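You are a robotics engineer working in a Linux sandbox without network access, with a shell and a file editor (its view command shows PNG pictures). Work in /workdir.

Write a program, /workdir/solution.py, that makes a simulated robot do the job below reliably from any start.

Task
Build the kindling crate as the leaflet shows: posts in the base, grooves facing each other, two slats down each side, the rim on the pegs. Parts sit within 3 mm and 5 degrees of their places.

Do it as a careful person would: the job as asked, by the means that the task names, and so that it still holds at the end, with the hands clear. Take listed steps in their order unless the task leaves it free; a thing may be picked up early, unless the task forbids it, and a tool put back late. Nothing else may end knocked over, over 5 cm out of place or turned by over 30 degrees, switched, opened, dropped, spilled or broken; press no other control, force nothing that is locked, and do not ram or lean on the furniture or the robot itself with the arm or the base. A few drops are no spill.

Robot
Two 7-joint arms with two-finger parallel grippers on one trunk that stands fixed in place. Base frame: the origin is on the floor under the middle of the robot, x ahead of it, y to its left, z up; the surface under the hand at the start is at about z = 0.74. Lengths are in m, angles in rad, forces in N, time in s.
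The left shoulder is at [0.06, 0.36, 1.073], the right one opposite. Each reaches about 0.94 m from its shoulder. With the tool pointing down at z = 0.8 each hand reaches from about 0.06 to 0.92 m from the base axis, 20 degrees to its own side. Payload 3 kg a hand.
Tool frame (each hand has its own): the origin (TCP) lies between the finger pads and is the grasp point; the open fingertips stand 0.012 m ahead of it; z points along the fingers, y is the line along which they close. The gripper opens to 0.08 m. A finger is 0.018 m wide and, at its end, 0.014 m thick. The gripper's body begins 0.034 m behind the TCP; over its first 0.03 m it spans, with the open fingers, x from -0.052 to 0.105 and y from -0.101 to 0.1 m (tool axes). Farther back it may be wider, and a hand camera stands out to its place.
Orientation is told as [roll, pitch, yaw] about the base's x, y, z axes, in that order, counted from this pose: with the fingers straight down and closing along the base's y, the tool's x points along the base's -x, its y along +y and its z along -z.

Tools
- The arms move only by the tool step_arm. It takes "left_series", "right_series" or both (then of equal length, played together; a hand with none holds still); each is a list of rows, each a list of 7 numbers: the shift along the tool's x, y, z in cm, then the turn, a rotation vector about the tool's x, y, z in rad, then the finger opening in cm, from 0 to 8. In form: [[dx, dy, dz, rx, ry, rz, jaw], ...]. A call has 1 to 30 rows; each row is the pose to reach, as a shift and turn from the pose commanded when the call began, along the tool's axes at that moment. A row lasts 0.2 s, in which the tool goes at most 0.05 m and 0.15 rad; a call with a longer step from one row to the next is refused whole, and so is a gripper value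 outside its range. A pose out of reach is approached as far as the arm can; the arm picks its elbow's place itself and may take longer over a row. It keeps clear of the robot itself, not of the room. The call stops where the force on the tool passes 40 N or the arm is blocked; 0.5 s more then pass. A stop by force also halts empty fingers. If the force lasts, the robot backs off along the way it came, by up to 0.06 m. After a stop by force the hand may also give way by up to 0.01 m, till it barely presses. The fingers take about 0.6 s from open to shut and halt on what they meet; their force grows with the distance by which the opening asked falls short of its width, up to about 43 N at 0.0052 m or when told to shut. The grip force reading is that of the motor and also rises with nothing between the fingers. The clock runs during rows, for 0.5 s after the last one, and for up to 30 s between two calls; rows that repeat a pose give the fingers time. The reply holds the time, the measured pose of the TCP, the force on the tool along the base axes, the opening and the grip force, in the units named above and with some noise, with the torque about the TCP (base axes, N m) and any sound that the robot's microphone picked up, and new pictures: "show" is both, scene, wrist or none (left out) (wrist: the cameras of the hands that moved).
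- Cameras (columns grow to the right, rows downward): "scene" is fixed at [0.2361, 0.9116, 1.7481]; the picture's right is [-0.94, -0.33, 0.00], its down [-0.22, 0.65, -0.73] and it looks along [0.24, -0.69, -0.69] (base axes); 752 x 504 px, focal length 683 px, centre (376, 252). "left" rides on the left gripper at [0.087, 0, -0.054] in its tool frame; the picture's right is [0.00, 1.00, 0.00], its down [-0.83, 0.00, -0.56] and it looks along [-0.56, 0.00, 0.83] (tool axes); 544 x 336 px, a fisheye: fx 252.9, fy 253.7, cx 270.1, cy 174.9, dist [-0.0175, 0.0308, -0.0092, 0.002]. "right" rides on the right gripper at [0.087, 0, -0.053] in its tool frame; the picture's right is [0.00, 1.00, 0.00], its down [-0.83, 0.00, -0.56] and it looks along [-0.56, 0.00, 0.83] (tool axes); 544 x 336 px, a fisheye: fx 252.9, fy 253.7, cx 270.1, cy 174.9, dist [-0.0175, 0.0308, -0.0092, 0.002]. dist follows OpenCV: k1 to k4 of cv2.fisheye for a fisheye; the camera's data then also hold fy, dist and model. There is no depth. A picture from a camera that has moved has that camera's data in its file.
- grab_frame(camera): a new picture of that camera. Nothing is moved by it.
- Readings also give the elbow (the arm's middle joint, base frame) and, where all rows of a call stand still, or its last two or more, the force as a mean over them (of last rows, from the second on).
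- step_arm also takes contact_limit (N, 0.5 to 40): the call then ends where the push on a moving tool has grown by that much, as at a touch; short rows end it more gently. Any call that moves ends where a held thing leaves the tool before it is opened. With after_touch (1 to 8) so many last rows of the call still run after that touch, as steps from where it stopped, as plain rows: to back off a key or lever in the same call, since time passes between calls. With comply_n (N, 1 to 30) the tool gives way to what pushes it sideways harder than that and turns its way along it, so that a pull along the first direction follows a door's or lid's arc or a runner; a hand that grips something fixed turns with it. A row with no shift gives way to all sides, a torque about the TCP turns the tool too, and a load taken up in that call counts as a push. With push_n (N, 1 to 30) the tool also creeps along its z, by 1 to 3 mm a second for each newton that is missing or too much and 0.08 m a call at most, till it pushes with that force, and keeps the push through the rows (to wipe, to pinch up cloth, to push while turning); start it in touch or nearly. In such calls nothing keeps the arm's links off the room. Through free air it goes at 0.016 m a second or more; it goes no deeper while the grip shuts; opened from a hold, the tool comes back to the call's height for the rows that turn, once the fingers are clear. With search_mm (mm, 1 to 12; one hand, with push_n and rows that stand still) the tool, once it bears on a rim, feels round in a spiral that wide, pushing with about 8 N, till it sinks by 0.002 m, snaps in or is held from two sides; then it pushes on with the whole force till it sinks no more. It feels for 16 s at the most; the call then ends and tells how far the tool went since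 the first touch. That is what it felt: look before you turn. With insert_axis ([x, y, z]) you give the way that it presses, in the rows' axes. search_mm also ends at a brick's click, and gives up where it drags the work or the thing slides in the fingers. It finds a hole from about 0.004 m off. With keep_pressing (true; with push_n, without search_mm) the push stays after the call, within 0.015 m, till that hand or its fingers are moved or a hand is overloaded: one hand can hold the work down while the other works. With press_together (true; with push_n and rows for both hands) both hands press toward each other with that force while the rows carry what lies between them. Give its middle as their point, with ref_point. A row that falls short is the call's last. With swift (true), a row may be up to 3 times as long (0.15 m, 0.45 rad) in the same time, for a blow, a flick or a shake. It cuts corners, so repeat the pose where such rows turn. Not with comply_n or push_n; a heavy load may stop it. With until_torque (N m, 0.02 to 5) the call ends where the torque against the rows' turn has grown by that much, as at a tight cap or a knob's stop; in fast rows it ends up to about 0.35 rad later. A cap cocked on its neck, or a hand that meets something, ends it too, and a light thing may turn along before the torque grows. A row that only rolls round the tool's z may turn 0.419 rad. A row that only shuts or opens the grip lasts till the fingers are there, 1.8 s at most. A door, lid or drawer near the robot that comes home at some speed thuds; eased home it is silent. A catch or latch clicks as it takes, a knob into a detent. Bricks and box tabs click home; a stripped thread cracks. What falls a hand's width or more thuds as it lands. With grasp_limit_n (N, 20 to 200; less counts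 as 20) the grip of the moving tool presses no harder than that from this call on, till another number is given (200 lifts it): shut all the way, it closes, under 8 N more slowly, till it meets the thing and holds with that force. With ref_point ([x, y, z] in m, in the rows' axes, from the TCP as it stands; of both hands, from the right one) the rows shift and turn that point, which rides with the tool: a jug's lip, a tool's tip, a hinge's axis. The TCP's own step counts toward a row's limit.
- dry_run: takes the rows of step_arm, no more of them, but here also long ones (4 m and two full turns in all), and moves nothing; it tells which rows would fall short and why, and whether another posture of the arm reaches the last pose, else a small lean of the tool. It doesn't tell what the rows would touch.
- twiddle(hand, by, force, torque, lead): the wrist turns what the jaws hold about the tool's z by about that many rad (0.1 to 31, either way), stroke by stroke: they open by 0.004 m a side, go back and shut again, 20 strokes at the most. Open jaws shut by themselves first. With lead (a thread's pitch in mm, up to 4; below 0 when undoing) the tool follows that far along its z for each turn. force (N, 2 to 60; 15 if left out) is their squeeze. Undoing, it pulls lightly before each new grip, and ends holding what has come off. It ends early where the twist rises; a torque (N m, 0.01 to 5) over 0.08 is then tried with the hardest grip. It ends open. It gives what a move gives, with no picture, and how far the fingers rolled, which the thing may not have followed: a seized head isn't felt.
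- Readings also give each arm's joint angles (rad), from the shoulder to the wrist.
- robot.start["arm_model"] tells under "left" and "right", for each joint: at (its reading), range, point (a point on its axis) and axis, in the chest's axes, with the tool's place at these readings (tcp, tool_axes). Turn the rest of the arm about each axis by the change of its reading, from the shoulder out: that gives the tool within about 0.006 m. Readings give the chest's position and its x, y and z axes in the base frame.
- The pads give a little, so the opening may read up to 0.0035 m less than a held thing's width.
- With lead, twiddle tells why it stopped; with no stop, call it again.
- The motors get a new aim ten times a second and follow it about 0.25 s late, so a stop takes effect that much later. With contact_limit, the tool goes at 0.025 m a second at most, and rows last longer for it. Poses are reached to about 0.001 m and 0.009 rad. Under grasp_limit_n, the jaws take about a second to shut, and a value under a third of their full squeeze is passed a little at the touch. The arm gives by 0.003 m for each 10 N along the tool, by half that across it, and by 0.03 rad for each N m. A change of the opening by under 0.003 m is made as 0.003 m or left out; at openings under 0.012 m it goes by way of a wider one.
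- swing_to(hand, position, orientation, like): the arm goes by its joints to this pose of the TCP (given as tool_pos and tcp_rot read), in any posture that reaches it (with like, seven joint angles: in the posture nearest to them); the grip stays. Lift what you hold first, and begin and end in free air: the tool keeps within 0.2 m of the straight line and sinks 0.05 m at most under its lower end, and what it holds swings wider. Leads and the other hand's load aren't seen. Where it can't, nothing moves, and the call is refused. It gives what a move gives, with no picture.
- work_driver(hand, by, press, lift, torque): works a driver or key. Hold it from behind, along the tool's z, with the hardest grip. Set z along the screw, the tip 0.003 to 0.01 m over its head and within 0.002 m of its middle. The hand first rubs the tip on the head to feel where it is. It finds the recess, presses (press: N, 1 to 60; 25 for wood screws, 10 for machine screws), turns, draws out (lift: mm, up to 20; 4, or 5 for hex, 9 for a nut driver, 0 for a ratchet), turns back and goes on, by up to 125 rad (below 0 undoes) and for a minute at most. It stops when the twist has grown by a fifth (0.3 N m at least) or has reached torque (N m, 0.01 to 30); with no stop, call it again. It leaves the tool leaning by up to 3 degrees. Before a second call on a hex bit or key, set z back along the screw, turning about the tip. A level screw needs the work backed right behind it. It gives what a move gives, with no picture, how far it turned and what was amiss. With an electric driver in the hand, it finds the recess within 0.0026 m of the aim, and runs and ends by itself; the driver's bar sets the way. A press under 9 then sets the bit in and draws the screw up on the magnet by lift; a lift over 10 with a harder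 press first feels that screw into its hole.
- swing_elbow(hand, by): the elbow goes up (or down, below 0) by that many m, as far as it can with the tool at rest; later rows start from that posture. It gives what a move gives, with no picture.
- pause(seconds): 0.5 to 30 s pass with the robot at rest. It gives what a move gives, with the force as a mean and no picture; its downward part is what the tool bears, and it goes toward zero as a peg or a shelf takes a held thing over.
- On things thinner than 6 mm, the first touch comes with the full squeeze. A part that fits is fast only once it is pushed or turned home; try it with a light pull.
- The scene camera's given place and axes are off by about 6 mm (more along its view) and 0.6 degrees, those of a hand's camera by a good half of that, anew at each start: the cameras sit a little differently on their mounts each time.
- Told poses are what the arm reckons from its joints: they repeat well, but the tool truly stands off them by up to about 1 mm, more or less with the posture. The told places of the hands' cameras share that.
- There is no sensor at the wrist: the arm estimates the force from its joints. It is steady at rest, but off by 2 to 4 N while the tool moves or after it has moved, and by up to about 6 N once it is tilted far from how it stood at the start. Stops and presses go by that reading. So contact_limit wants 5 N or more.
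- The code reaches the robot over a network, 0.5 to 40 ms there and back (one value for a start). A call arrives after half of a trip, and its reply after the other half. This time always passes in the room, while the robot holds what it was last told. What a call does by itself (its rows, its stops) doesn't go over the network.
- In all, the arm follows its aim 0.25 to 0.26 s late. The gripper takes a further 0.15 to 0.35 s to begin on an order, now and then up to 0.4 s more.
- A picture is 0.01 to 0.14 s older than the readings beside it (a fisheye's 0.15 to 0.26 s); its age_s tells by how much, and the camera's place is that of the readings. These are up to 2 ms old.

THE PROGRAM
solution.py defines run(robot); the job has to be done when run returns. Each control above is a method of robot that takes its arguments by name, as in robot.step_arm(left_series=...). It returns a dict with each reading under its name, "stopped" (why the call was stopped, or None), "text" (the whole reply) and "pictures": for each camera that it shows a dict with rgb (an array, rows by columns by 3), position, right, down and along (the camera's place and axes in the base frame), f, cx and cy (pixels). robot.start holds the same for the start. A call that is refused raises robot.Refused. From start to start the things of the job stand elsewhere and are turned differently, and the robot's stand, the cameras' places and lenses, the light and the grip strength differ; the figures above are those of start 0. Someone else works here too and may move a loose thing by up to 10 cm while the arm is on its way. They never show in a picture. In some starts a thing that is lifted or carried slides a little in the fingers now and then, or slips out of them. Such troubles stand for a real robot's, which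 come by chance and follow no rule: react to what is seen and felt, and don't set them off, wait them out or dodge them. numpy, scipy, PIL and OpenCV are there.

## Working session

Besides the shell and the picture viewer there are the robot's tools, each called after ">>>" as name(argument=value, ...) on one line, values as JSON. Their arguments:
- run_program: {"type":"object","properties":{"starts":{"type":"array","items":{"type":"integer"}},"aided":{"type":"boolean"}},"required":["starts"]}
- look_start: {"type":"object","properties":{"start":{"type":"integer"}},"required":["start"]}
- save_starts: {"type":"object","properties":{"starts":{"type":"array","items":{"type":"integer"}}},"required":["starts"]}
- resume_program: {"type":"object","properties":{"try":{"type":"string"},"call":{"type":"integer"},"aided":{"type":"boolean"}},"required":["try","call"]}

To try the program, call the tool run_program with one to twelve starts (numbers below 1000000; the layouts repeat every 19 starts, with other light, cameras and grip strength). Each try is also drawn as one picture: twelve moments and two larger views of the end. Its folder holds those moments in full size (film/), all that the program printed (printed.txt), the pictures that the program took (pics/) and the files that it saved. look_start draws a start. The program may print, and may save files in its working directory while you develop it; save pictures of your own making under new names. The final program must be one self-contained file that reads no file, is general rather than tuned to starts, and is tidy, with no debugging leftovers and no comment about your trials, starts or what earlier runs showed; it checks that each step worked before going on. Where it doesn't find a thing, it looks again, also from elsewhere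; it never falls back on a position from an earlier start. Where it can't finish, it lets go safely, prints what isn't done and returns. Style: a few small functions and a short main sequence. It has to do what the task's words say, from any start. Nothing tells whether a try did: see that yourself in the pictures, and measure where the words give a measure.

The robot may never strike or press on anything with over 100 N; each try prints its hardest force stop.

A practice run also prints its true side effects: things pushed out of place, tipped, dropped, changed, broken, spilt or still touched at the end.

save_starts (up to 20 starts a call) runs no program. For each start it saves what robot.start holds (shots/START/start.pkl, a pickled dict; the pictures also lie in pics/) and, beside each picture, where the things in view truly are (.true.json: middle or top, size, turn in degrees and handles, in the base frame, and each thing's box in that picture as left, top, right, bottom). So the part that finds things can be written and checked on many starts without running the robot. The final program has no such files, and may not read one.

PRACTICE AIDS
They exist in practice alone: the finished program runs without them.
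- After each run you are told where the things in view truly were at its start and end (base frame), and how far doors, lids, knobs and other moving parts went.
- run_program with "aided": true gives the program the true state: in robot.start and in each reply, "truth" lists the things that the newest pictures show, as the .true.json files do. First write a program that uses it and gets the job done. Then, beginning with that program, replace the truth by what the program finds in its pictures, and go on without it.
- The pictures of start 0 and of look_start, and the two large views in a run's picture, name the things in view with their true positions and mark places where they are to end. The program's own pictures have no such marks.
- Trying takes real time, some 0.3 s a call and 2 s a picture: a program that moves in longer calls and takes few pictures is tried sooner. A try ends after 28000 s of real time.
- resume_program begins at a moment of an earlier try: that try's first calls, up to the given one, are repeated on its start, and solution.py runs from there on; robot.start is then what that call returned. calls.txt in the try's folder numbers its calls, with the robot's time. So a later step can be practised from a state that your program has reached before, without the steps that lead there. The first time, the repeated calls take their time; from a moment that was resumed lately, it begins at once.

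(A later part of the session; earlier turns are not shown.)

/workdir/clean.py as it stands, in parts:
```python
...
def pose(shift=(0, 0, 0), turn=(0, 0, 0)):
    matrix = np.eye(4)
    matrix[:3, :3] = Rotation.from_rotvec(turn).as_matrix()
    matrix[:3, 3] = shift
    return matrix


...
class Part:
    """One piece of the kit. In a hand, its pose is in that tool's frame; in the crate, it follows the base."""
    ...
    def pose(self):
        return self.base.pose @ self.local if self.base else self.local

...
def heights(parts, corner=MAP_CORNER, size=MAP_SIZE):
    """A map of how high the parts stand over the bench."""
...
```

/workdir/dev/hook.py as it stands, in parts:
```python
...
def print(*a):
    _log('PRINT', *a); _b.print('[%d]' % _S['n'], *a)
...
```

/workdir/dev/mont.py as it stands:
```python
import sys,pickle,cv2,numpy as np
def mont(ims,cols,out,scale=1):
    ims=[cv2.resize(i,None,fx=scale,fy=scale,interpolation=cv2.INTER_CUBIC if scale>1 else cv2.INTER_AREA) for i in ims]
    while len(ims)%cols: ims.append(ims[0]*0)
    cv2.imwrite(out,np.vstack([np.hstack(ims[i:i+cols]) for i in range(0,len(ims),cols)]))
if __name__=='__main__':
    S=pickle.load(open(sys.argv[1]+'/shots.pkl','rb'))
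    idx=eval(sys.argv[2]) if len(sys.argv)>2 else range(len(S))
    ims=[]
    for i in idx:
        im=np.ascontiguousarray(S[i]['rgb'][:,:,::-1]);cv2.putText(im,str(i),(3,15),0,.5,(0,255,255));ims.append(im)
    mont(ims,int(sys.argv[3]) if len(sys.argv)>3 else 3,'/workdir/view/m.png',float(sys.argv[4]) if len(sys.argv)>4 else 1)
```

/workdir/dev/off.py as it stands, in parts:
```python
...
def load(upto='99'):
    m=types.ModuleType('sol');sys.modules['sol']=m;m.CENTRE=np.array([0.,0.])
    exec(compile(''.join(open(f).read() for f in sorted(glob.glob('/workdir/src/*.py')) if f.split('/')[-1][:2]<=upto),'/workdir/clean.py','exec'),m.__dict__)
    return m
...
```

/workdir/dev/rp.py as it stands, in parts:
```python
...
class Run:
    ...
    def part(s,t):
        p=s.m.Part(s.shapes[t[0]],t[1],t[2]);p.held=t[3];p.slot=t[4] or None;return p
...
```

```bash
cd /workdir; cat src/60_job.py src/30_find.py; cat dev/rp.py dev/hook.py; ls runs | tail -14
```

```text
# ---------------------------------------------------------------- looking round

class Job:
    """The hands, and all that is known about the bench."""

    def __init__(self, robot):
        self.hands = [Hand(robot, "left", 1), Hand(robot, "right", -1)]
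        self.base = Part(BASE, pose())
        self.parts = [self.base]
        self.fixtures = np.zeros(MAP_SIZE, np.float32)
        self.stale = True
        self.outlooks = cycle((0, -1.2, 0.9))
        self.first_look = []

    def holder(self):
        return next((hand for hand in self.hands if hand.load), None)

    def seat(self, slot):
        return self.base.pose @ slot.place

    def loose(self):
        return [part for part in self.parts[1:] if not part.slot and not part.held]

    def open_slots(self, course):
        return [slot for slot in course if all(part.slot is not slot for part in self.parts)]

    def due(self):
        """The open slots of the lowest course that is not complete."""
        return next(filter(None, map(self.open_slots, COURSES)), [])

    def walls(self):
        return [Part(slot.shape, self.seat(slot)) for course in COURSES[:3] for slot in course]

    def terrain(self, *without, built=False):
        """The bench without some parts; as it is, or as if the crate's walls were built."""
        return Terrain(self.fixtures, [part for part in self.parts if part not in without] + self.walls() * built)


def travel(job, hand, goal, rest=4):
    """Goes to the goal, or to above it, high enough to pass over posts and the leaflet."""
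    for other in job.hands:
        if other is not hand and goal is not hand.home and not near(other.aim, other.home, 0.1, 0.3):
            park(job, other)
    skin = hand_skin(0.04)
    if hand.load:
        skin = np.r_[skin, carry(hand.load.pose, hand.load.shape.points)]
    way = np.array([hand.aim, *hand.arc(hand.aim, goal)])
    terrain = Terrain(np.maximum(job.fixtures, 0.128), job.parts)
    needed = way[:, 2, 3] + 0.02 - terrain.headroom(carry_each(way, skin), 24).min(1)
    bends = [at_height(end, max(z, end[2, 3]))
             for end, z in ((hand.aim, 0), (hand.aim, needed.max()), (goal, needed.max()), (goal, needed[-1]))]
    hand.follow([row for leg in pairwise(bends) for row in hand.arc(*leg)] + bends[-1:] * rest)


def park(job, hand):
    travel(job, hand, hand.home, 0)
    if hand.wound_up:
        hand.unwind()


def view(job, hand, tool):
    """A shot from this pose of the tool, drawn in toward the shoulder if it is out of reach."""
    if hand.wound_up and not hand.load and not near(hand.aim, tool, 0.2, np.pi):
        park(job, hand)
    polar = hand.to_polar(tool)
    polar[5] = np.clip(polar[5], -2.4, 2.4)
    shares = np.linspace(0, 1, 21)
    tools = np.array([hand.from_polar(polar + share * (np.r_[0, 0.5, polar[2:]] - polar)) for share in shares])
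    travel(job, hand, tools[(hand.strain(tools) + 12 * norm(tools - tool, axis=1)[:, 3]).argmin()])
    return hand.shot()


def facing(point, yaw, tilt, distance):
    """The tool's pose at which its camera looks at the point."""
    camera = spin(yaw) @ pitch(tilt) @ DOWN @ MOUNT
    camera[:3, 3] = point - distance * camera[:3, 2]
    camera[0, 3] = max(camera[0, 3], 0.22)
    return camera @ inv(MOUNT)


def close_ups(job, where):
    """Slanting shots of a place from three sides."""
    hand = job.holder() or job.hands[int(where[1, 3] < 0)]
    return [view(job, hand, facing(where[:3, 3], yaw * hand.side, -10, 0.28)) for yaw in (-1.7, -0.4, 0.9)]


def overview(job, yaw):
    """Shots of the whole bench."""
    spots = ((0.42, 0.45, 14), (0.68, 0.45, 6), (0.68, 0.15, 6), (0.42, 0.15, 14))
    return [view(job, hand, pose((x, y * hand.side, 1.08), (0, 0, yaw * hand.side)) @ pitch(tilt) @ DOWN)
            for hand in job.hands for x, y, tilt in spots]


def find_base(job, solid):
    for where, score in likely_poses(BASE, solid):
        if score > 0.5:
            job.base.pose = max(twins(RIM, where), key=lambda twin: twin[:3, 0] @ job.base.pose[:3, 0])
            return
    raise Setback("the base was not found")


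def calibrate(job, hand, shots):
    """Finds how the camera sits on the hand, from shots of the base; adds its own to them."""
    middle = job.base.pose[:3, 3] * (1, 0.5, 1)
    middle[0] = min(middle[0], 0.62)
    shots += [view(job, hand, facing(middle, yaw * hand.side, tilt, 0.28))
              for yaw, tilt in ((-1.7, 17), (-0.5, 0), (-0.5, 29), (0.9, 17))]
    own = [shot for shot in shots if shot.hand is hand]
    hand.mount = hand.mount @ fit([job.base], own[-6:], (), COARSE, LARGE_MOVE, MOUNT_PLAY)
    for shot in own:
        shot.remount()
    if support(job.base, own[-4:]) < DOUBTFUL:
        hand.mount = MOUNT
        raise Setback("the base does not look as it should")


def adopt(job, slot, shots):
    """Counts a part that the shots show in the slot as built in or, if it sits amiss, as loose."""
    part = Part(slot.shape, job.seat(slot), LET_GO)
    fit([part], shots, job.parts)
    if slot.shape is POST:
        face_grooves(part, shots, job.parts)
    if agreement([part], shots, job.parts) > 0.6:
        sits = near(part.pose, job.seat(slot), 3 * MM, 0.08)
        job.parts.append(Part(slot.shape, job.seat(slot), IN_CRATE, job.base, slot) if sits else part)


def sort_out(job, shots):
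    """Finds in the shots the base and every part that is neither built in nor held."""
    if support(job.base, best_shots(job.base, shots), job.parts) < DOUBTFUL:
        find_base(job, carve(shots)[0])
    for hand in job.hands[::-1]:
        if hand.mount is MOUNT:
            calibrate(job, hand, shots)
    refit(job.base, best_shots(job.base, shots), job.parts)
    for part in job.loose():
        if refit(part, best_shots(part, shots), job.parts) < SURE:
            job.parts.remove(part)
    solid, bare = carve(shots)
    for shape in KIT:
        find(shape, solid * (job.fixtures == 0), shots, job.parts, SURE if job.first_look else LIKELY)
    if not job.first_look:
        job.fixtures = fixtures_round(bare, job.parts)


def track_down(job, shape, shots):
    """Seeks a part that fell, and looks at the likeliest place from nearby; tells if it is there."""
    poses = stray_poses(shape, [news(shot, job.first_look) for shot in shots], job.parts, job.fixtures)
    part, share = best_stray(shape, poses, shots + close_ups(job, poses[0]), job.parts)
    if share > LIKELY:
        job.parts.append(part)
    return share > LIKELY


def seek_missing(job, shots):
    """Looks for the parts that do not stand on the bench: in the open slots, then wherever they may have fallen."""
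    for slot in job.due():
        if lacking(slot.shape, job.parts):
            adopt(job, slot, close_ups(job, job.seat(slot)))
    for shape in RESTS:
        while lacking(shape, job.parts) and track_down(job, shape, shots):
            print(f"Found a {shape.name} that had fallen.")


def take_stock(job):
    """Looks over the whole bench; from other sides too, while a part is missing."""
    for _ in range(3):
        shots = overview(job, next(job.outlooks))
        sort_out(job, shots)
        seek_missing(job, shots)
        job.first_look = job.first_look or shots
        if len(job.parts) == sum(KIT.values()):
            break
    job.stale = False


# ---------------------------------------------------------------- finding the parts

CELL = 3 * MM
MAP_CORNER, MAP_SIZE = np.array([0.12, -0.75]), (340, 500)
MAP = MAP_CORNER + CELL * np.moveaxis(np.indices(MAP_SIZE), 0, -1)
LAYERS = np.array([0, 8, 20, 33, 70, 100]) * MM
DOUBTFUL, LIKELY, SURE = 0.4, 0.52, 0.7

# The layers that each shape fills as it is laid out on the bench.
FILLS = {BASE: [0, 1], RIM: [0, 1], POST: [2, 3, 4, 5], LONG: [1, 2, 3], SHORT: [1, 2, 3]}


def grown(mask, distance):
    size = 2 * round(distance / CELL) + 1
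    return cv2.dilate(mask, cv2.getStructuringElement(cv2.MORPH_ELLIPSE, (size, size)))


def heights(parts, corner=MAP_CORNER, size=MAP_SIZE):
    """A map of how high the parts stand over the bench."""
    tops = np.zeros(size, np.float32)
    solids = [carry(part.pose, corners(box)) for part in parts if not part.held for box in part.shape.boxes]
    for points in sorted(solids, key=lambda points: points[:, 2].max()):
        cells = np.rint((points[:, :2] - corner)[:, ::-1] / CELL * 16).astype(np.int32)
        cv2.fillConvexPoly(tops, cv2.convexHull(cells), points[:, 2].max() - BENCH_Z, shift=4)
    return tops


def carve(shots):
    """For each layer, a map of where the shots see no blue behind; and a map of the bare bench."""
    wood, blue = np.zeros((2, len(LAYERS), *MAP_SIZE), np.float32)
    for shot, (i, height) in product(shots, enumerate(LAYERS)):
        points = np.insert(MAP.reshape(-1, 2), 2, BENCH_Z + height, axis=1)
        points = carry(inv(shot.camera), points).astype(np.float32)
        _, cells, shown = shot.locate(points)
        weight = shown / dots(points, points)
        wood[i] += (weight * (shot.warmth[cells] > WOOD)).reshape(MAP_SIZE)
        blue[i] += (weight * (shot.warmth[cells] < BLUE)).reshape(MAP_SIZE)
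    return wood / (wood + 3 * blue + 0.1), blue[0] > 0.3 * wood[0]


def fixtures_round(bare, parts):
    """A height map of what is not bench: low beside it, and rising behind it as the leaflet does."""
    patch = bare.astype(np.uint8) | (grown(heights(parts), 9 * MM) > 0)
    patch = cv2.morphologyEx(patch, cv2.MORPH_OPEN, np.ones((3, 3), np.uint8))
    outlines, _ = cv2.findContours(patch, cv2.RETR_EXTERNAL, cv2.CHAIN_APPROX_SIMPLE)
    beyond = cv2.drawContours(np.ones_like(patch), sorted(outlines, key=cv2.contourArea)[-1:], -1, 0, -1)
    behind = CELL * np.cumsum(beyond * (MAP[..., 0] > 0.78), axis=0)
    return (beyond * np.clip(2.1 * behind, 0.004, np.where(MAP[..., 0] > 1.06, 0.4, 0.27))).astype(np.float32)


def likely_poses(shape, solid):
    """Poses and scores, best first, at which the part's footprint is filled and a ring around it is empty."""
    column = solid[FILLS[shape]].min(0)
    radius = int(norm(shape.half) / CELL) + 6
    best, best_yaw = np.zeros((2, *MAP_SIZE), np.float32)
    for yaw in np.radians(np.arange(0, 180, 3)):
        trial = Part(shape, resting(shape, spin(yaw)))
        inside = np.sign(heights([trial], -radius * CELL, (2 * radius + 1,) * 2))
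        ring = grown(inside, 12 * MM) - grown(inside, 3 * MM)
        score = cv2.filter2D(column, -1, inside / inside.sum() - ring / ring.sum())
        best, best_yaw = np.maximum(score, best), np.where(score > best, yaw, best_yaw)
    for _ in range(10):
        cell = np.unravel_index(best.argmax(), MAP_SIZE)
        if best[cell] < 0.3:
            return
        yield resting(shape, pose((*MAP[cell], 0), (0, 0, best_yaw[cell]))), best[cell]
        cv2.circle(best, (int(cell[1]), int(cell[0])), 8, 0, -1)


def overlap(part, others):
    """The share of a part's footprint that others stand on too."""
    own = heights([part]) > 0
    return (heights(others)[own] > 0).mean() if own.any() else 1.0


def view_worth(shot, part):
    """How large and how whole a shot shows the part."""
    points = carry(inv(shot.camera) @ part.pose, part.shape.corners)
    return np.mean(shot.locate(points)[2] / dots(points, points))


def best_shots(part, shots):
    return sorted(shots, key=lambda shot: view_worth(shot, part))[-5:]


def refit(part, shots, others, guesses=(), drift=LARGE_MOVE):
    """Fits the part from where it is expected, then from other guesses; returns the best support."""
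    others = [other for other in others if other is not part]
    best = 0
    for start, reaches in [(part.pose, COARSE[2:]), *product([part.pose, *guesses], [COARSE])]:
        trial = copy(part)
        trial.pose = start
        fit([trial], shots, others, reaches, drift)
        if part.shape is POST and len(shots) > 1:
            face_grooves(trial, shots, others)
            fit([trial], shots, others, FINE, drift)
        share = support(trial, shots, others)
        if share > best + 0.05:
            best, part.pose = share, trial.pose
        if best > SURE:
            break
    return best


def lacking(shape, known):
    return KIT[shape] - sum(part.shape is shape for part in known)


def find(shape, solid, shots, known, least):
    """Adds to the known parts those of this shape that stand on the bench, up to the kit's count."""
    missing = lacking(shape, known)
    if not missing:
        return
    trials = {}
    for start, score in likely_poses(shape, solid * (grown(heights(known), 3 * MM) == 0)):
        part = Part(shape, start)
        sure = [trial for trial in trials if trials[trial] > SURE]
        if len(sure) < missing and overlap(part, sure) < 0.3:
            trials[part] = 0.7 * refit(part, best_shots(part, shots), known) + 0.3 * score
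    for part in sorted(trials, key=trials.get, reverse=True):
        if missing and trials[part] > least and overlap(part, known) < 0.3:
            known.append(part)
            missing -= 1


from off import *
import cv2,json,os
from mont import mont
class Run:
    def __init__(s,name,m=None):
        s.m=m or load();s.dir=f'/workdir/runs/{name}';s.meta,s.rec=pickle.load(open(s.dir+'/rec.pkl','rb'))
        fs=sorted([f for f in glob.glob(s.dir+'/pics/*.png') if not os.path.basename(f).startswith('000')],key=lambda f:int(os.path.basename(f).split('_')[0]))
        assert len(fs)==len(s.meta),(len(fs),len(s.meta))
        s.files=dict(zip(sorted(s.meta),fs));s.shapes={k.name:k for k in s.m.KIT}
        s.mounts=dict(zip(('left','right'),[r for r in s.rec if r['kind']=='stock'][-1]['mounts']))
    def shot(s,i,mount=None):
        d=dict(s.meta[i]);d['rgb']=cv2.imread(s.files[i])[...,::-1];h=H(s.m,d['hand']);h.cast=d['cast'];h.mount=s.mounts[d['hand']] if mount is None else mount
        o=s.m.Shot(h,d,d['opening']);o.id=i;return o
    def part(s,t):
        p=s.m.Part(s.shapes[t[0]],t[1],t[2]);p.held=t[3];p.slot=t[4] or None;return p
    def get(s,k):
        r=s.rec[k];return (s.part(r['part']) if 'part' in r else None),[s.shot(*x) for x in r.get('shots',[])],[s.part(o) for o in r.get('outs',r['others'])]
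    def pics(s,k,scale=2):
        p,shots,o=s.get(k)
        if p: p.pose=s.rec[k]['out'];o=o+[p]
        return [draw(s.m,x,o,scale) for x in shots]
if __name__=='__main__':
    r=Run(sys.argv[1]);ims=sum([r.pics(int(k)) for k in sys.argv[2:]],[])
    mont(ims,2 if len(ims)>1 else 1,'../view/a.png',1 if len(ims)<3 else .75)


# ======== dev hook
import time as _time, pickle as _pickle, traceback as _tb, builtins as _b
import warnings; warnings.filterwarnings("ignore", "Gimbal")
np.set_printoptions(precision=2, suppress=True, linewidth=200)
_L = open('log.txt', 'w'); _S = dict(n=0, t=0, truth=None, pics=0); _REC = []; _META = {}
def _log(*a):
    _b.print('[%d %.0fs]' % (_S['n'], _S['t']), *a, file=_L, flush=True)
def print(*a):
    _log('PRINT', *a); _b.print('[%d]' % _S['n'], *a)
def _o(a, b): return np.round(offset(a, b) * 1000, 1)
def _p(a): return '(%.4f %.4f %.4f | %.1f %.1f %.1f)' % (*a[:3, 3], *Rotation.from_matrix(a[:3, :3]).as_euler('xyz', degrees=True))
class _Robot:
    def __init__(s, r): s.r = r; s.start = r.start; s.Refused = r.Refused
    def __getattr__(s, k):
        def f(**kw):
            _S['n'] += 1
            o = getattr(s.r, k)(**kw)
            _S['t'] = o.get('t', _S['t']); _S['last'] = o if 't' in o else _S.get('last')
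            if o.get('truth'): _S['truth'] = o['truth']
            if o.get('stopped'): _log('STOPPED', o['stopped'])
            for l in o['text'].split('\n'):
                if not l.startswith(('left_', 'right_', 'chest', 't:', 'left joints allow', 'right joints allow')) and l != 'taken' and l.strip(): _log('TEXT', l[:200])
            if 'sound' in o: _log('SOUND', o['sound'])
            if 'contact_limit' in kw:
                h = 'left' if 'left_series' in kw else 'right'
                _log('   guarded', len(kw[h + '_series']), 'pos', o[h + '_tool_pos'], 'F', o[h + '_ft_force'], 'w', o[h + '_gripper_width'])
            return o
        return f
_si = Shot.__init__
def _shot_init(s, hand, picture, opening):
    _si(s, hand, picture, opening); _S['pics'] += 1; s.id = _S['pics']
    _META[s.id] = dict({k: v for k, v in picture.items() if k != 'rgb'}, hand=hand.name, opening=opening, cast=hand.cast, call=_S['n'], truth=_S['truth'], aim=hand.aim, read=hand.tool)
Shot.__init__ = _shot_init
def _snap(p): return (p.shape.name, p.pose.copy(), p.play, p.held, bool(p.slot))
def _wrap(name, before=None, after=None):
    f = globals()[name]
    def g(*a, **k):
        c = before(*a, **k) if before else None
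        r = None
        try:
            r = f(*a, **k); return r
        finally:
            if after: after(c, r, *a, **k)
    globals()[name] = g
def _rb(part, shots, others, *a, **k):
    _REC.append(dict(kind='refit', n=_S['n'], part=_snap(part), shots=[(s.id, s.hand.mount) for s in shots], others=[_snap(o) for o in others if o is not part])); return part.pose
def _ra(c, r, part, shots, *a, **k):
    _REC[-1]['out'] = part.pose
    if not _S.get('quiet'): _log('  refit#%d' % (len(_REC) - 1), part.shape.name, 'held' if part.held else '', [s.id for s in shots], 'sup %.2f' % (r or 0), _o(c, part.pose))
_wrap('refit', _rb, _ra)
def _cb(job, shots, *a):
    _REC.append(dict(kind='crate', n=_S['n'], shots=[(s.id, s.hand.mount) for s in shots], others=[_snap(o) for o in job.parts])); return job.base.pose
def _ca(c, r, job, shots, *a):
    _REC[-1]['outs'] = [_snap(o) for o in job.parts]
    fr = [job.base] + [p for p in job.parts if p.slot in SOCKETS]
    h = np.concatenate([edge_hits(p, shots, job.parts)[0] for p in fr])
    _log('  crate#%d' % (len(_REC) - 1), [s.id for s in shots], 'hits %.2f/%d' % (h.mean(), len(h)), _o(c, job.base.pose), *[_o(p.slot.place, p.local)[[0, 1, 5]] for p in fr[1:]])
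_wrap('measure_crate', _cb, _ca)
def _sb(job, *a): _S['quiet'] = True; _S['job'] = job; _log('TAKE STOCK from shot', _S['pics'] + 1)
def _sa(c, r, job, *a):
    _S['quiet'] = False
    _REC.append(dict(kind='stock', n=_S['n'], others=[_snap(o) for o in job.parts], fixtures=job.fixtures.astype(np.float16), mounts=[h.mount for h in job.hands]))
    for p in job.parts:
        if not p.slot: _log('   ', p.shape.name, _p(p.pose), 'held' * p.held)
    _log('    stock#%d mounts' % (len(_REC) - 1), *[_o(MOUNT, h.mount) for h in job.hands])
_wrap('take_stock', _sb, _sa)
def _ba(c, r, shape, poses, shots, known):
    _REC.append(dict(kind='stray', n=_S['n'], part=_snap(r[0]), out=r[0].pose, shots=[(s.id, s.hand.mount) for s in shots[-3:]], others=[_snap(o) for o in known]))
    _log('  STRAY#%d' % (len(_REC) - 1), shape.name, _p(r[0].pose), 'sup %.2f' % r[1], 'first', _p(poses[0]))
_wrap('best_stray', None, _ba)
_wrap('grip', lambda job, k: _log('PICK', k.part.shape.name, _p(k.part.pose), k.hand.name, 'cost %.1f' % k.cost, 'grasp', _p(k.tool @ DOWN), _S['last'][k.hand.name + '_joint angles'][:3]),
      lambda c, r, job, k: _log('  gripped w', k.hand.opening, 'F', _S['last'][k.hand.name + '_gripper_force']))
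_wrap('insert', lambda job, h, s: _log('INSERT', s.slot.shape.name, s.slot.place[:3, 3] * 1000, h.name, 'polar', h.to_polar(s.pose @ inv(h.load.pose))))
_wrap('set_down', lambda job, h, s: _log('SET DOWN', h.load.shape.name, _p(s.pose), h.name, 'onward %.1f' % s.onward))
def _ha(c, r, job, hand, shot, *a):
    _, px, nm, ol = seen_edges(hand.load, shot, shot.camera, [], CREASES)
    (a, cl), (b, _) = (edge_gaps(s, px, nm, ol, 5) for s in (hand.load_shots[0], shot)); k = (abs(nm[:, 1]) > .7) & (cl > .5)
    _REC.append(dict(kind='slid', n=_S['n'], part=_snap(hand.load), out=hand.load.pose, shots=[(s.id, s.hand.mount) for s in (hand.load_shots[0], shot)], others=[]))
    _log('  slid#%d' % (len(_REC) - 1), r, [hand.load_shots[0].id, shot.id], k.sum(), np.percentile(abs(b - a)[k], [30, 65, 90]) if k.any() else '')
_wrap('has_slid', None, _ha)
_wrap('inspect_load', lambda job, h: h.load.pose, lambda c, r, job, h: _log('  INSPECT', _o(c, h.load.pose), _truth(h)))
_wrap('adopt', lambda job, sl, shots: _REC.append(dict(kind='adopt', n=_S['n'], part=_snap(Part(sl.shape, job.seat(sl))), out=job.seat(sl), shots=[(s.id, s.hand.mount) for s in shots], others=[_snap(o) for o in job.parts])),
      lambda c, r, job, sl, shots: _log('  adopt#%d' % (len(_REC) - 1), sl not in job.due(), _S['agr'][0], _o(job.seat(sl), _S['agr'][1])))
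_wrap('agreement', None, lambda c, r, parts, *a: _S.update(agr=('%.2f' % r, parts[0].pose)))
def _truth(h):
    T = [t for t in _S['truth'] or [] if h.load and t['name'].endswith(h.load.shape.name)]
    if not T: return ''
    t = min(T, key=lambda t: norm(t['centre'] - h.tool[:3, 3])); w = h.tool @ h.load.pose
    return 'true-est %s tilt %s/%.1f' % (np.round((carry(inv(h.tool), np.array(t['centre'])) - h.load.pose[:3, 3]) * 1000, 1), t['tilt'], np.degrees(np.arccos(abs(w[2, 2]))))
_wrap('check_load', None, lambda c, r, job, h, s: _log('     load', _truth(h)))
_un = Hand.unwind
Hand.unwind = lambda s: (_log('  UNWIND', s.name, _S['last'][s.name + '_joint angles']), _un(s), _log('      ', _S['last'][s.name + '_joint angles']))
_run = run
def run(robot):
    t0 = _time.time(); c0 = _time.process_time()
    try: _run(_Robot(robot))
    except Exception: print(_tb.format_exc()[-900:])
    finally:
        _b.print('calls', _S['n'], 'pics', _S['pics'], 'real %.0f cpu %.0f' % (_time.time() - t0, _time.process_time() - c0), 'seated', sum(bool(p.slot) for p in _S['job'].parts))
        _pickle.dump((_META, _REC), open('rec.pkl', 'wb'))
mock4
mock4_drop4
mock4_drop7
mock5_drop2
mock5_drop4
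mock5_drop7
mock6
mock6_drop7
mock7
mock7_drop3
mock8
mock9_drop4
mock9_drop7
mock9_shove2
```

```bash
cd /workdir; ls -d runs/023*; cat > dev/t65.py <<'E'
from rp import *
import sys
from numpy.linalg import inv
ims=[]
for name in sys.argv[1:]:
    r=Run(name);m=r.m
    st=[x for x in r.rec if x['kind']=='stock']
    for s in (st[0],st[-1]):
        parts=[r.part(o) for o in s['others']]
        fx=s['fixtures'].astype(np.float32)
        t=np.maximum(fx,m.heights(parts))
        im=cv2.applyColorMap((np.clip(t/0.15,0,1)**.5*255).astype(np.uint8),cv2.COLORMAP_JET)[::-1,::-1]
        ims.append(cv2.resize(im,None,fx=1.6,fy=1.6,interpolation=0))
    for p in parts[1:]:
        if not p.slot:
            print(name,p.shape.name,p.pose.round(3)[:3])
cv2.imwrite('../view/a.png',np.vstack([np.hstack(ims[i:i+2]) for i in range(0,len(ims),2)]))
E
cd dev; export OMP_NUM_THREADS=1; python t65.py $(ls ../runs | grep '023.*6[56]')
```

```text
runs/023_start57
runs/023_start58
runs/023_start59
runs/023_start60
runs/023_start61
runs/023_start62
runs/023_start63
runs/023_start64
runs/023_start65
runs/023_start66
runs/023_start67
runs/023_start68
023_start65 rim [[ 0.42 -0.91  0.    0.8 ]
 [ 0.91  0.42 -0.    0.38]
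 [-0.    0.    1.    0.75]]
023_start65 short slat [[ 0.15 -0.99 -0.    0.91]
 [ 0.99  0.15  0.    0.15]
 [-0.   -0.    1.    0.76]]
023_start66 rim [[-0.42 -0.91  0.    0.73]
 [ 0.91 -0.42 -0.    0.47]
 [ 0.    0.    1.    0.75]]
023_start66 short slat [[-0.14 -0.    0.99  0.78]
 [ 0.99  0.    0.14 -0.02]
 [-0.    1.    0.    0.75]]
```

View /workdir/view/a.png

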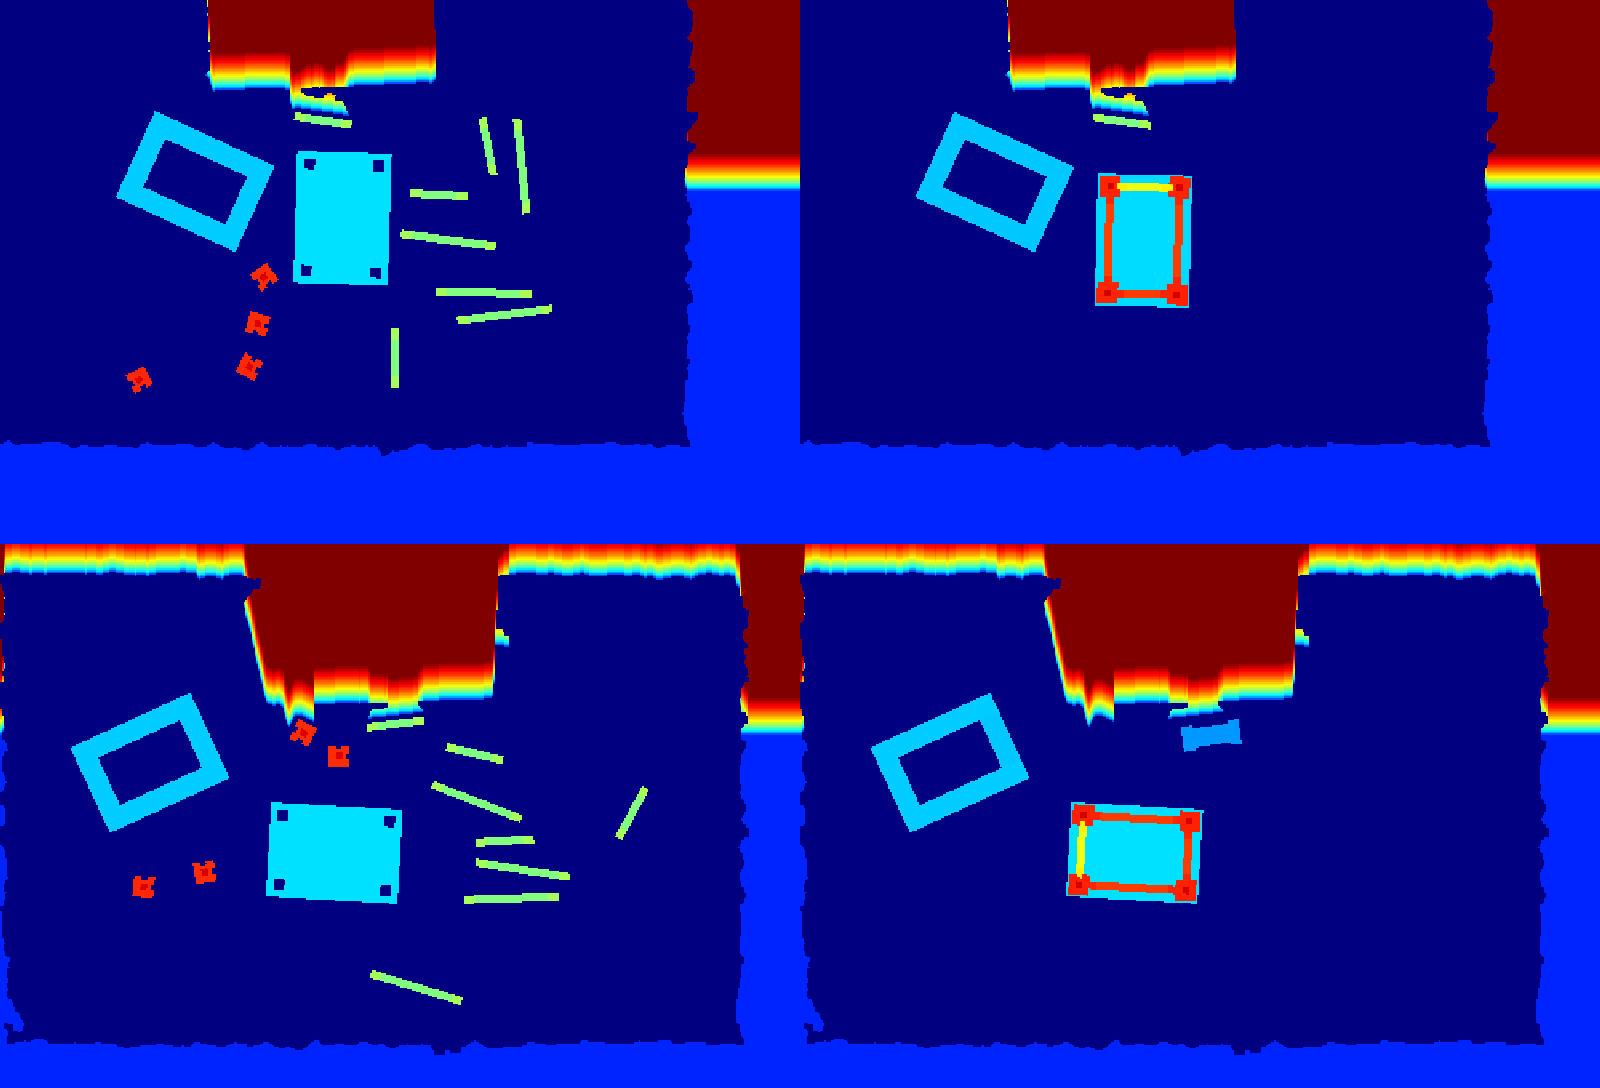

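```bash
cd /workdir; ls shots | head -30 | tr '\n' ' '; python - <<'E'
import json,glob
for s in range(19):
    for f in glob.glob(f'shots/{s}/**/*scene*.true.json',recursive=True):
        T=json.load(open(f))
        T=T if isinstance(T,list) else T.get('things',T)
        L=[t for t in T if 'leaf' in t['name']]
        far=max([t for t in T if 'leaf' not in t['name'] and 'centre' in t and t['centre'][2]>0.74],key=lambda t:t['centre'][0])
        print(s,[{k:v for k,v in t.items() if k not in('box','name')} for t in L],far['name'],far['centre'])
E
cat dev/off.py
```

```text
0 1 10 11 12 13 14 15 16 17 18 19 2 3 4 5 6 7 8 9 0 [] short slat [0.776, -0.193, 0.762]
1 [] short slat [0.764, -0.136, 0.762]
2 [] short slat [0.824, -0.046, 0.762]
3 [{'centre': [0.969, -0.05, 0.873], 'size': [0.42, 0.193, 0.265], 'yaw': -90.0, 'tilt': 0, 'foot_top_z': [0.74, 1.005]}] short slat [0.918, -0.307, 0.762]
4 [] short slat [0.892, -0.251, 0.762]
5 [] grooved post [0.765, 0.072, 0.803]
6 [] short slat [0.818, -0.333, 0.762]
7 [] short slat [0.826, -0.18, 0.762]
8 [] short slat [0.913, 0.144, 0.762]
9 [] short slat [0.802, 0.009, 0.762]
10 [] long slat [0.812, 0.089, 0.762]
11 [] short slat [0.908, -0.384, 0.762]
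12 [] short slat [0.911, -0.299, 0.762]
13 [] short slat [0.863, -0.267, 0.762]
14 [] short slat [0.806, -0.337, 0.762]
15 [{'centre': [0.931, 0.159, 0.873], 'size': [0.42, 0.193, 0.265], 'yaw': -85.0, 'tilt': 0, 'foot_top_z': [0.74, 1.005]}] short slat [0.858, -0.296, 0.762]
16 [] short slat [0.795, 0.187, 0.762]
17 [] short slat [0.888, -0.295, 0.762]
18 [] short slat [0.838, -0.098, 0.762]
import sys,glob,pickle,types,time
import numpy as np
np.set_printoptions(precision=2,suppress=True,linewidth=190)
def load(upto='99'):
    m=types.ModuleType('sol');sys.modules['sol']=m;m.CENTRE=np.array([0.,0.])
    exec(compile(''.join(open(f).read() for f in sorted(glob.glob('/workdir/src/*.py')) if f.split('/')[-1][:2]<=upto),'/workdir/clean.py','exec'),m.__dict__)
    return m
NAMES={'crate base':'BASE','crate rim':'RIM','grooved post':'POST','long slat':'LONG','short slat':'SHORT'}
def true_parts(m,T):
    return [m.Part(getattr(m,NAMES[t['name']]),m.pose(t['centre'],(0,0,np.radians(t['yaw']))),m.ON_BENCH) for t in T if t['name'] in NAMES]
class H:
    def __init__(s,m,n): s.mount=m.MOUNT.copy();s.name=n
def survey(m,st):
    S=pickle.load(open(f'/workdir/runs/006_start{st}/shots.pkl','rb'))[:19]
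    hands={n:H(m,n) for n in('left','right')}
    hands['left'].cast=m.colour_cast(S[0]);hands['right'].cast=m.colour_cast(S[1])
    return hands,[m.Shot(hands[s['hand']],s,.08) for s in S if s['hand']!='scene'],S[0]['truth']
def draw(m,shot,parts,scale=2,fine=.5):
    import cv2
    im=cv2.resize(np.ascontiguousarray(255*shot.layers[...,2::-1]**(1/m.GAMMA)).astype(np.uint8),None,fx=scale,fy=scale,interpolation=cv2.INTER_CUBIC)
    for p in parts:
        pts,px,n,o=m.seen_edges(p,shot,shot.camera,parts,fine)
        if not len(px): continue
        g,c=m.edge_gaps(shot,px,n,o,2)
        for q,gg,cc in zip(px,g,c):
            cv2.circle(im,tuple(((q+.5)*scale*16-8).astype(int)),20,(0,200,0) if abs(gg)<.9 and cc>.5 else (0,0,255),-1,cv2.LINE_AA,4)
    return im
STARTS=[1,3,5,7,8,9,10,12,15,17]
```

```bash
cd /workdir/dev; cat > t66.py <<'E'
from rp import *
import sys
ims=[];m=load()
for d in sorted(glob.glob('../runs/02[0-3]_start*'))[-24:]:
    try: meta,rec=pickle.load(open(d+'/rec.pkl','rb'))
    except Exception as e: print(d,e); continue
    st=[x for x in rec if x['kind']=='stock']
    if not st: continue
    s=st[0];shapes={k.name:k for k in m.KIT}
    parts=[m.Part(shapes[o[0]],o[1]) for o in s['others']]
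    t=np.maximum(s['fixtures'].astype(np.float32),m.heights(parts))
    im=cv2.applyColorMap((np.clip(t/0.15,0,1)**.5*255).astype(np.uint8),cv2.COLORMAP_JET)[::-1,::-1][:200].copy()
    cv2.putText(im,d[8:],(5,190),0,.5,(255,255,255))
    ims.append(im)
while len(ims)%4: ims.append(ims[0]*0)
cv2.imwrite('../view/a.png',np.vstack([np.hstack(ims[i:i+4]) for i in range(0,len(ims),4)]))
E
python t66.py; ls ../runs/023_start65/film
```

```text
../runs/022_start29 [Errno 2] No such file or directory: '../runs/022_start29/rec.pkl'
00_0s.png
01_51s.png
02_107s.png
03_167s.png
04_280s.png
05_447s.png
06_695s.png
07_927s.png
08_1143s.png
09_1345s.png
10_1670s.png
11_1998s.png
```

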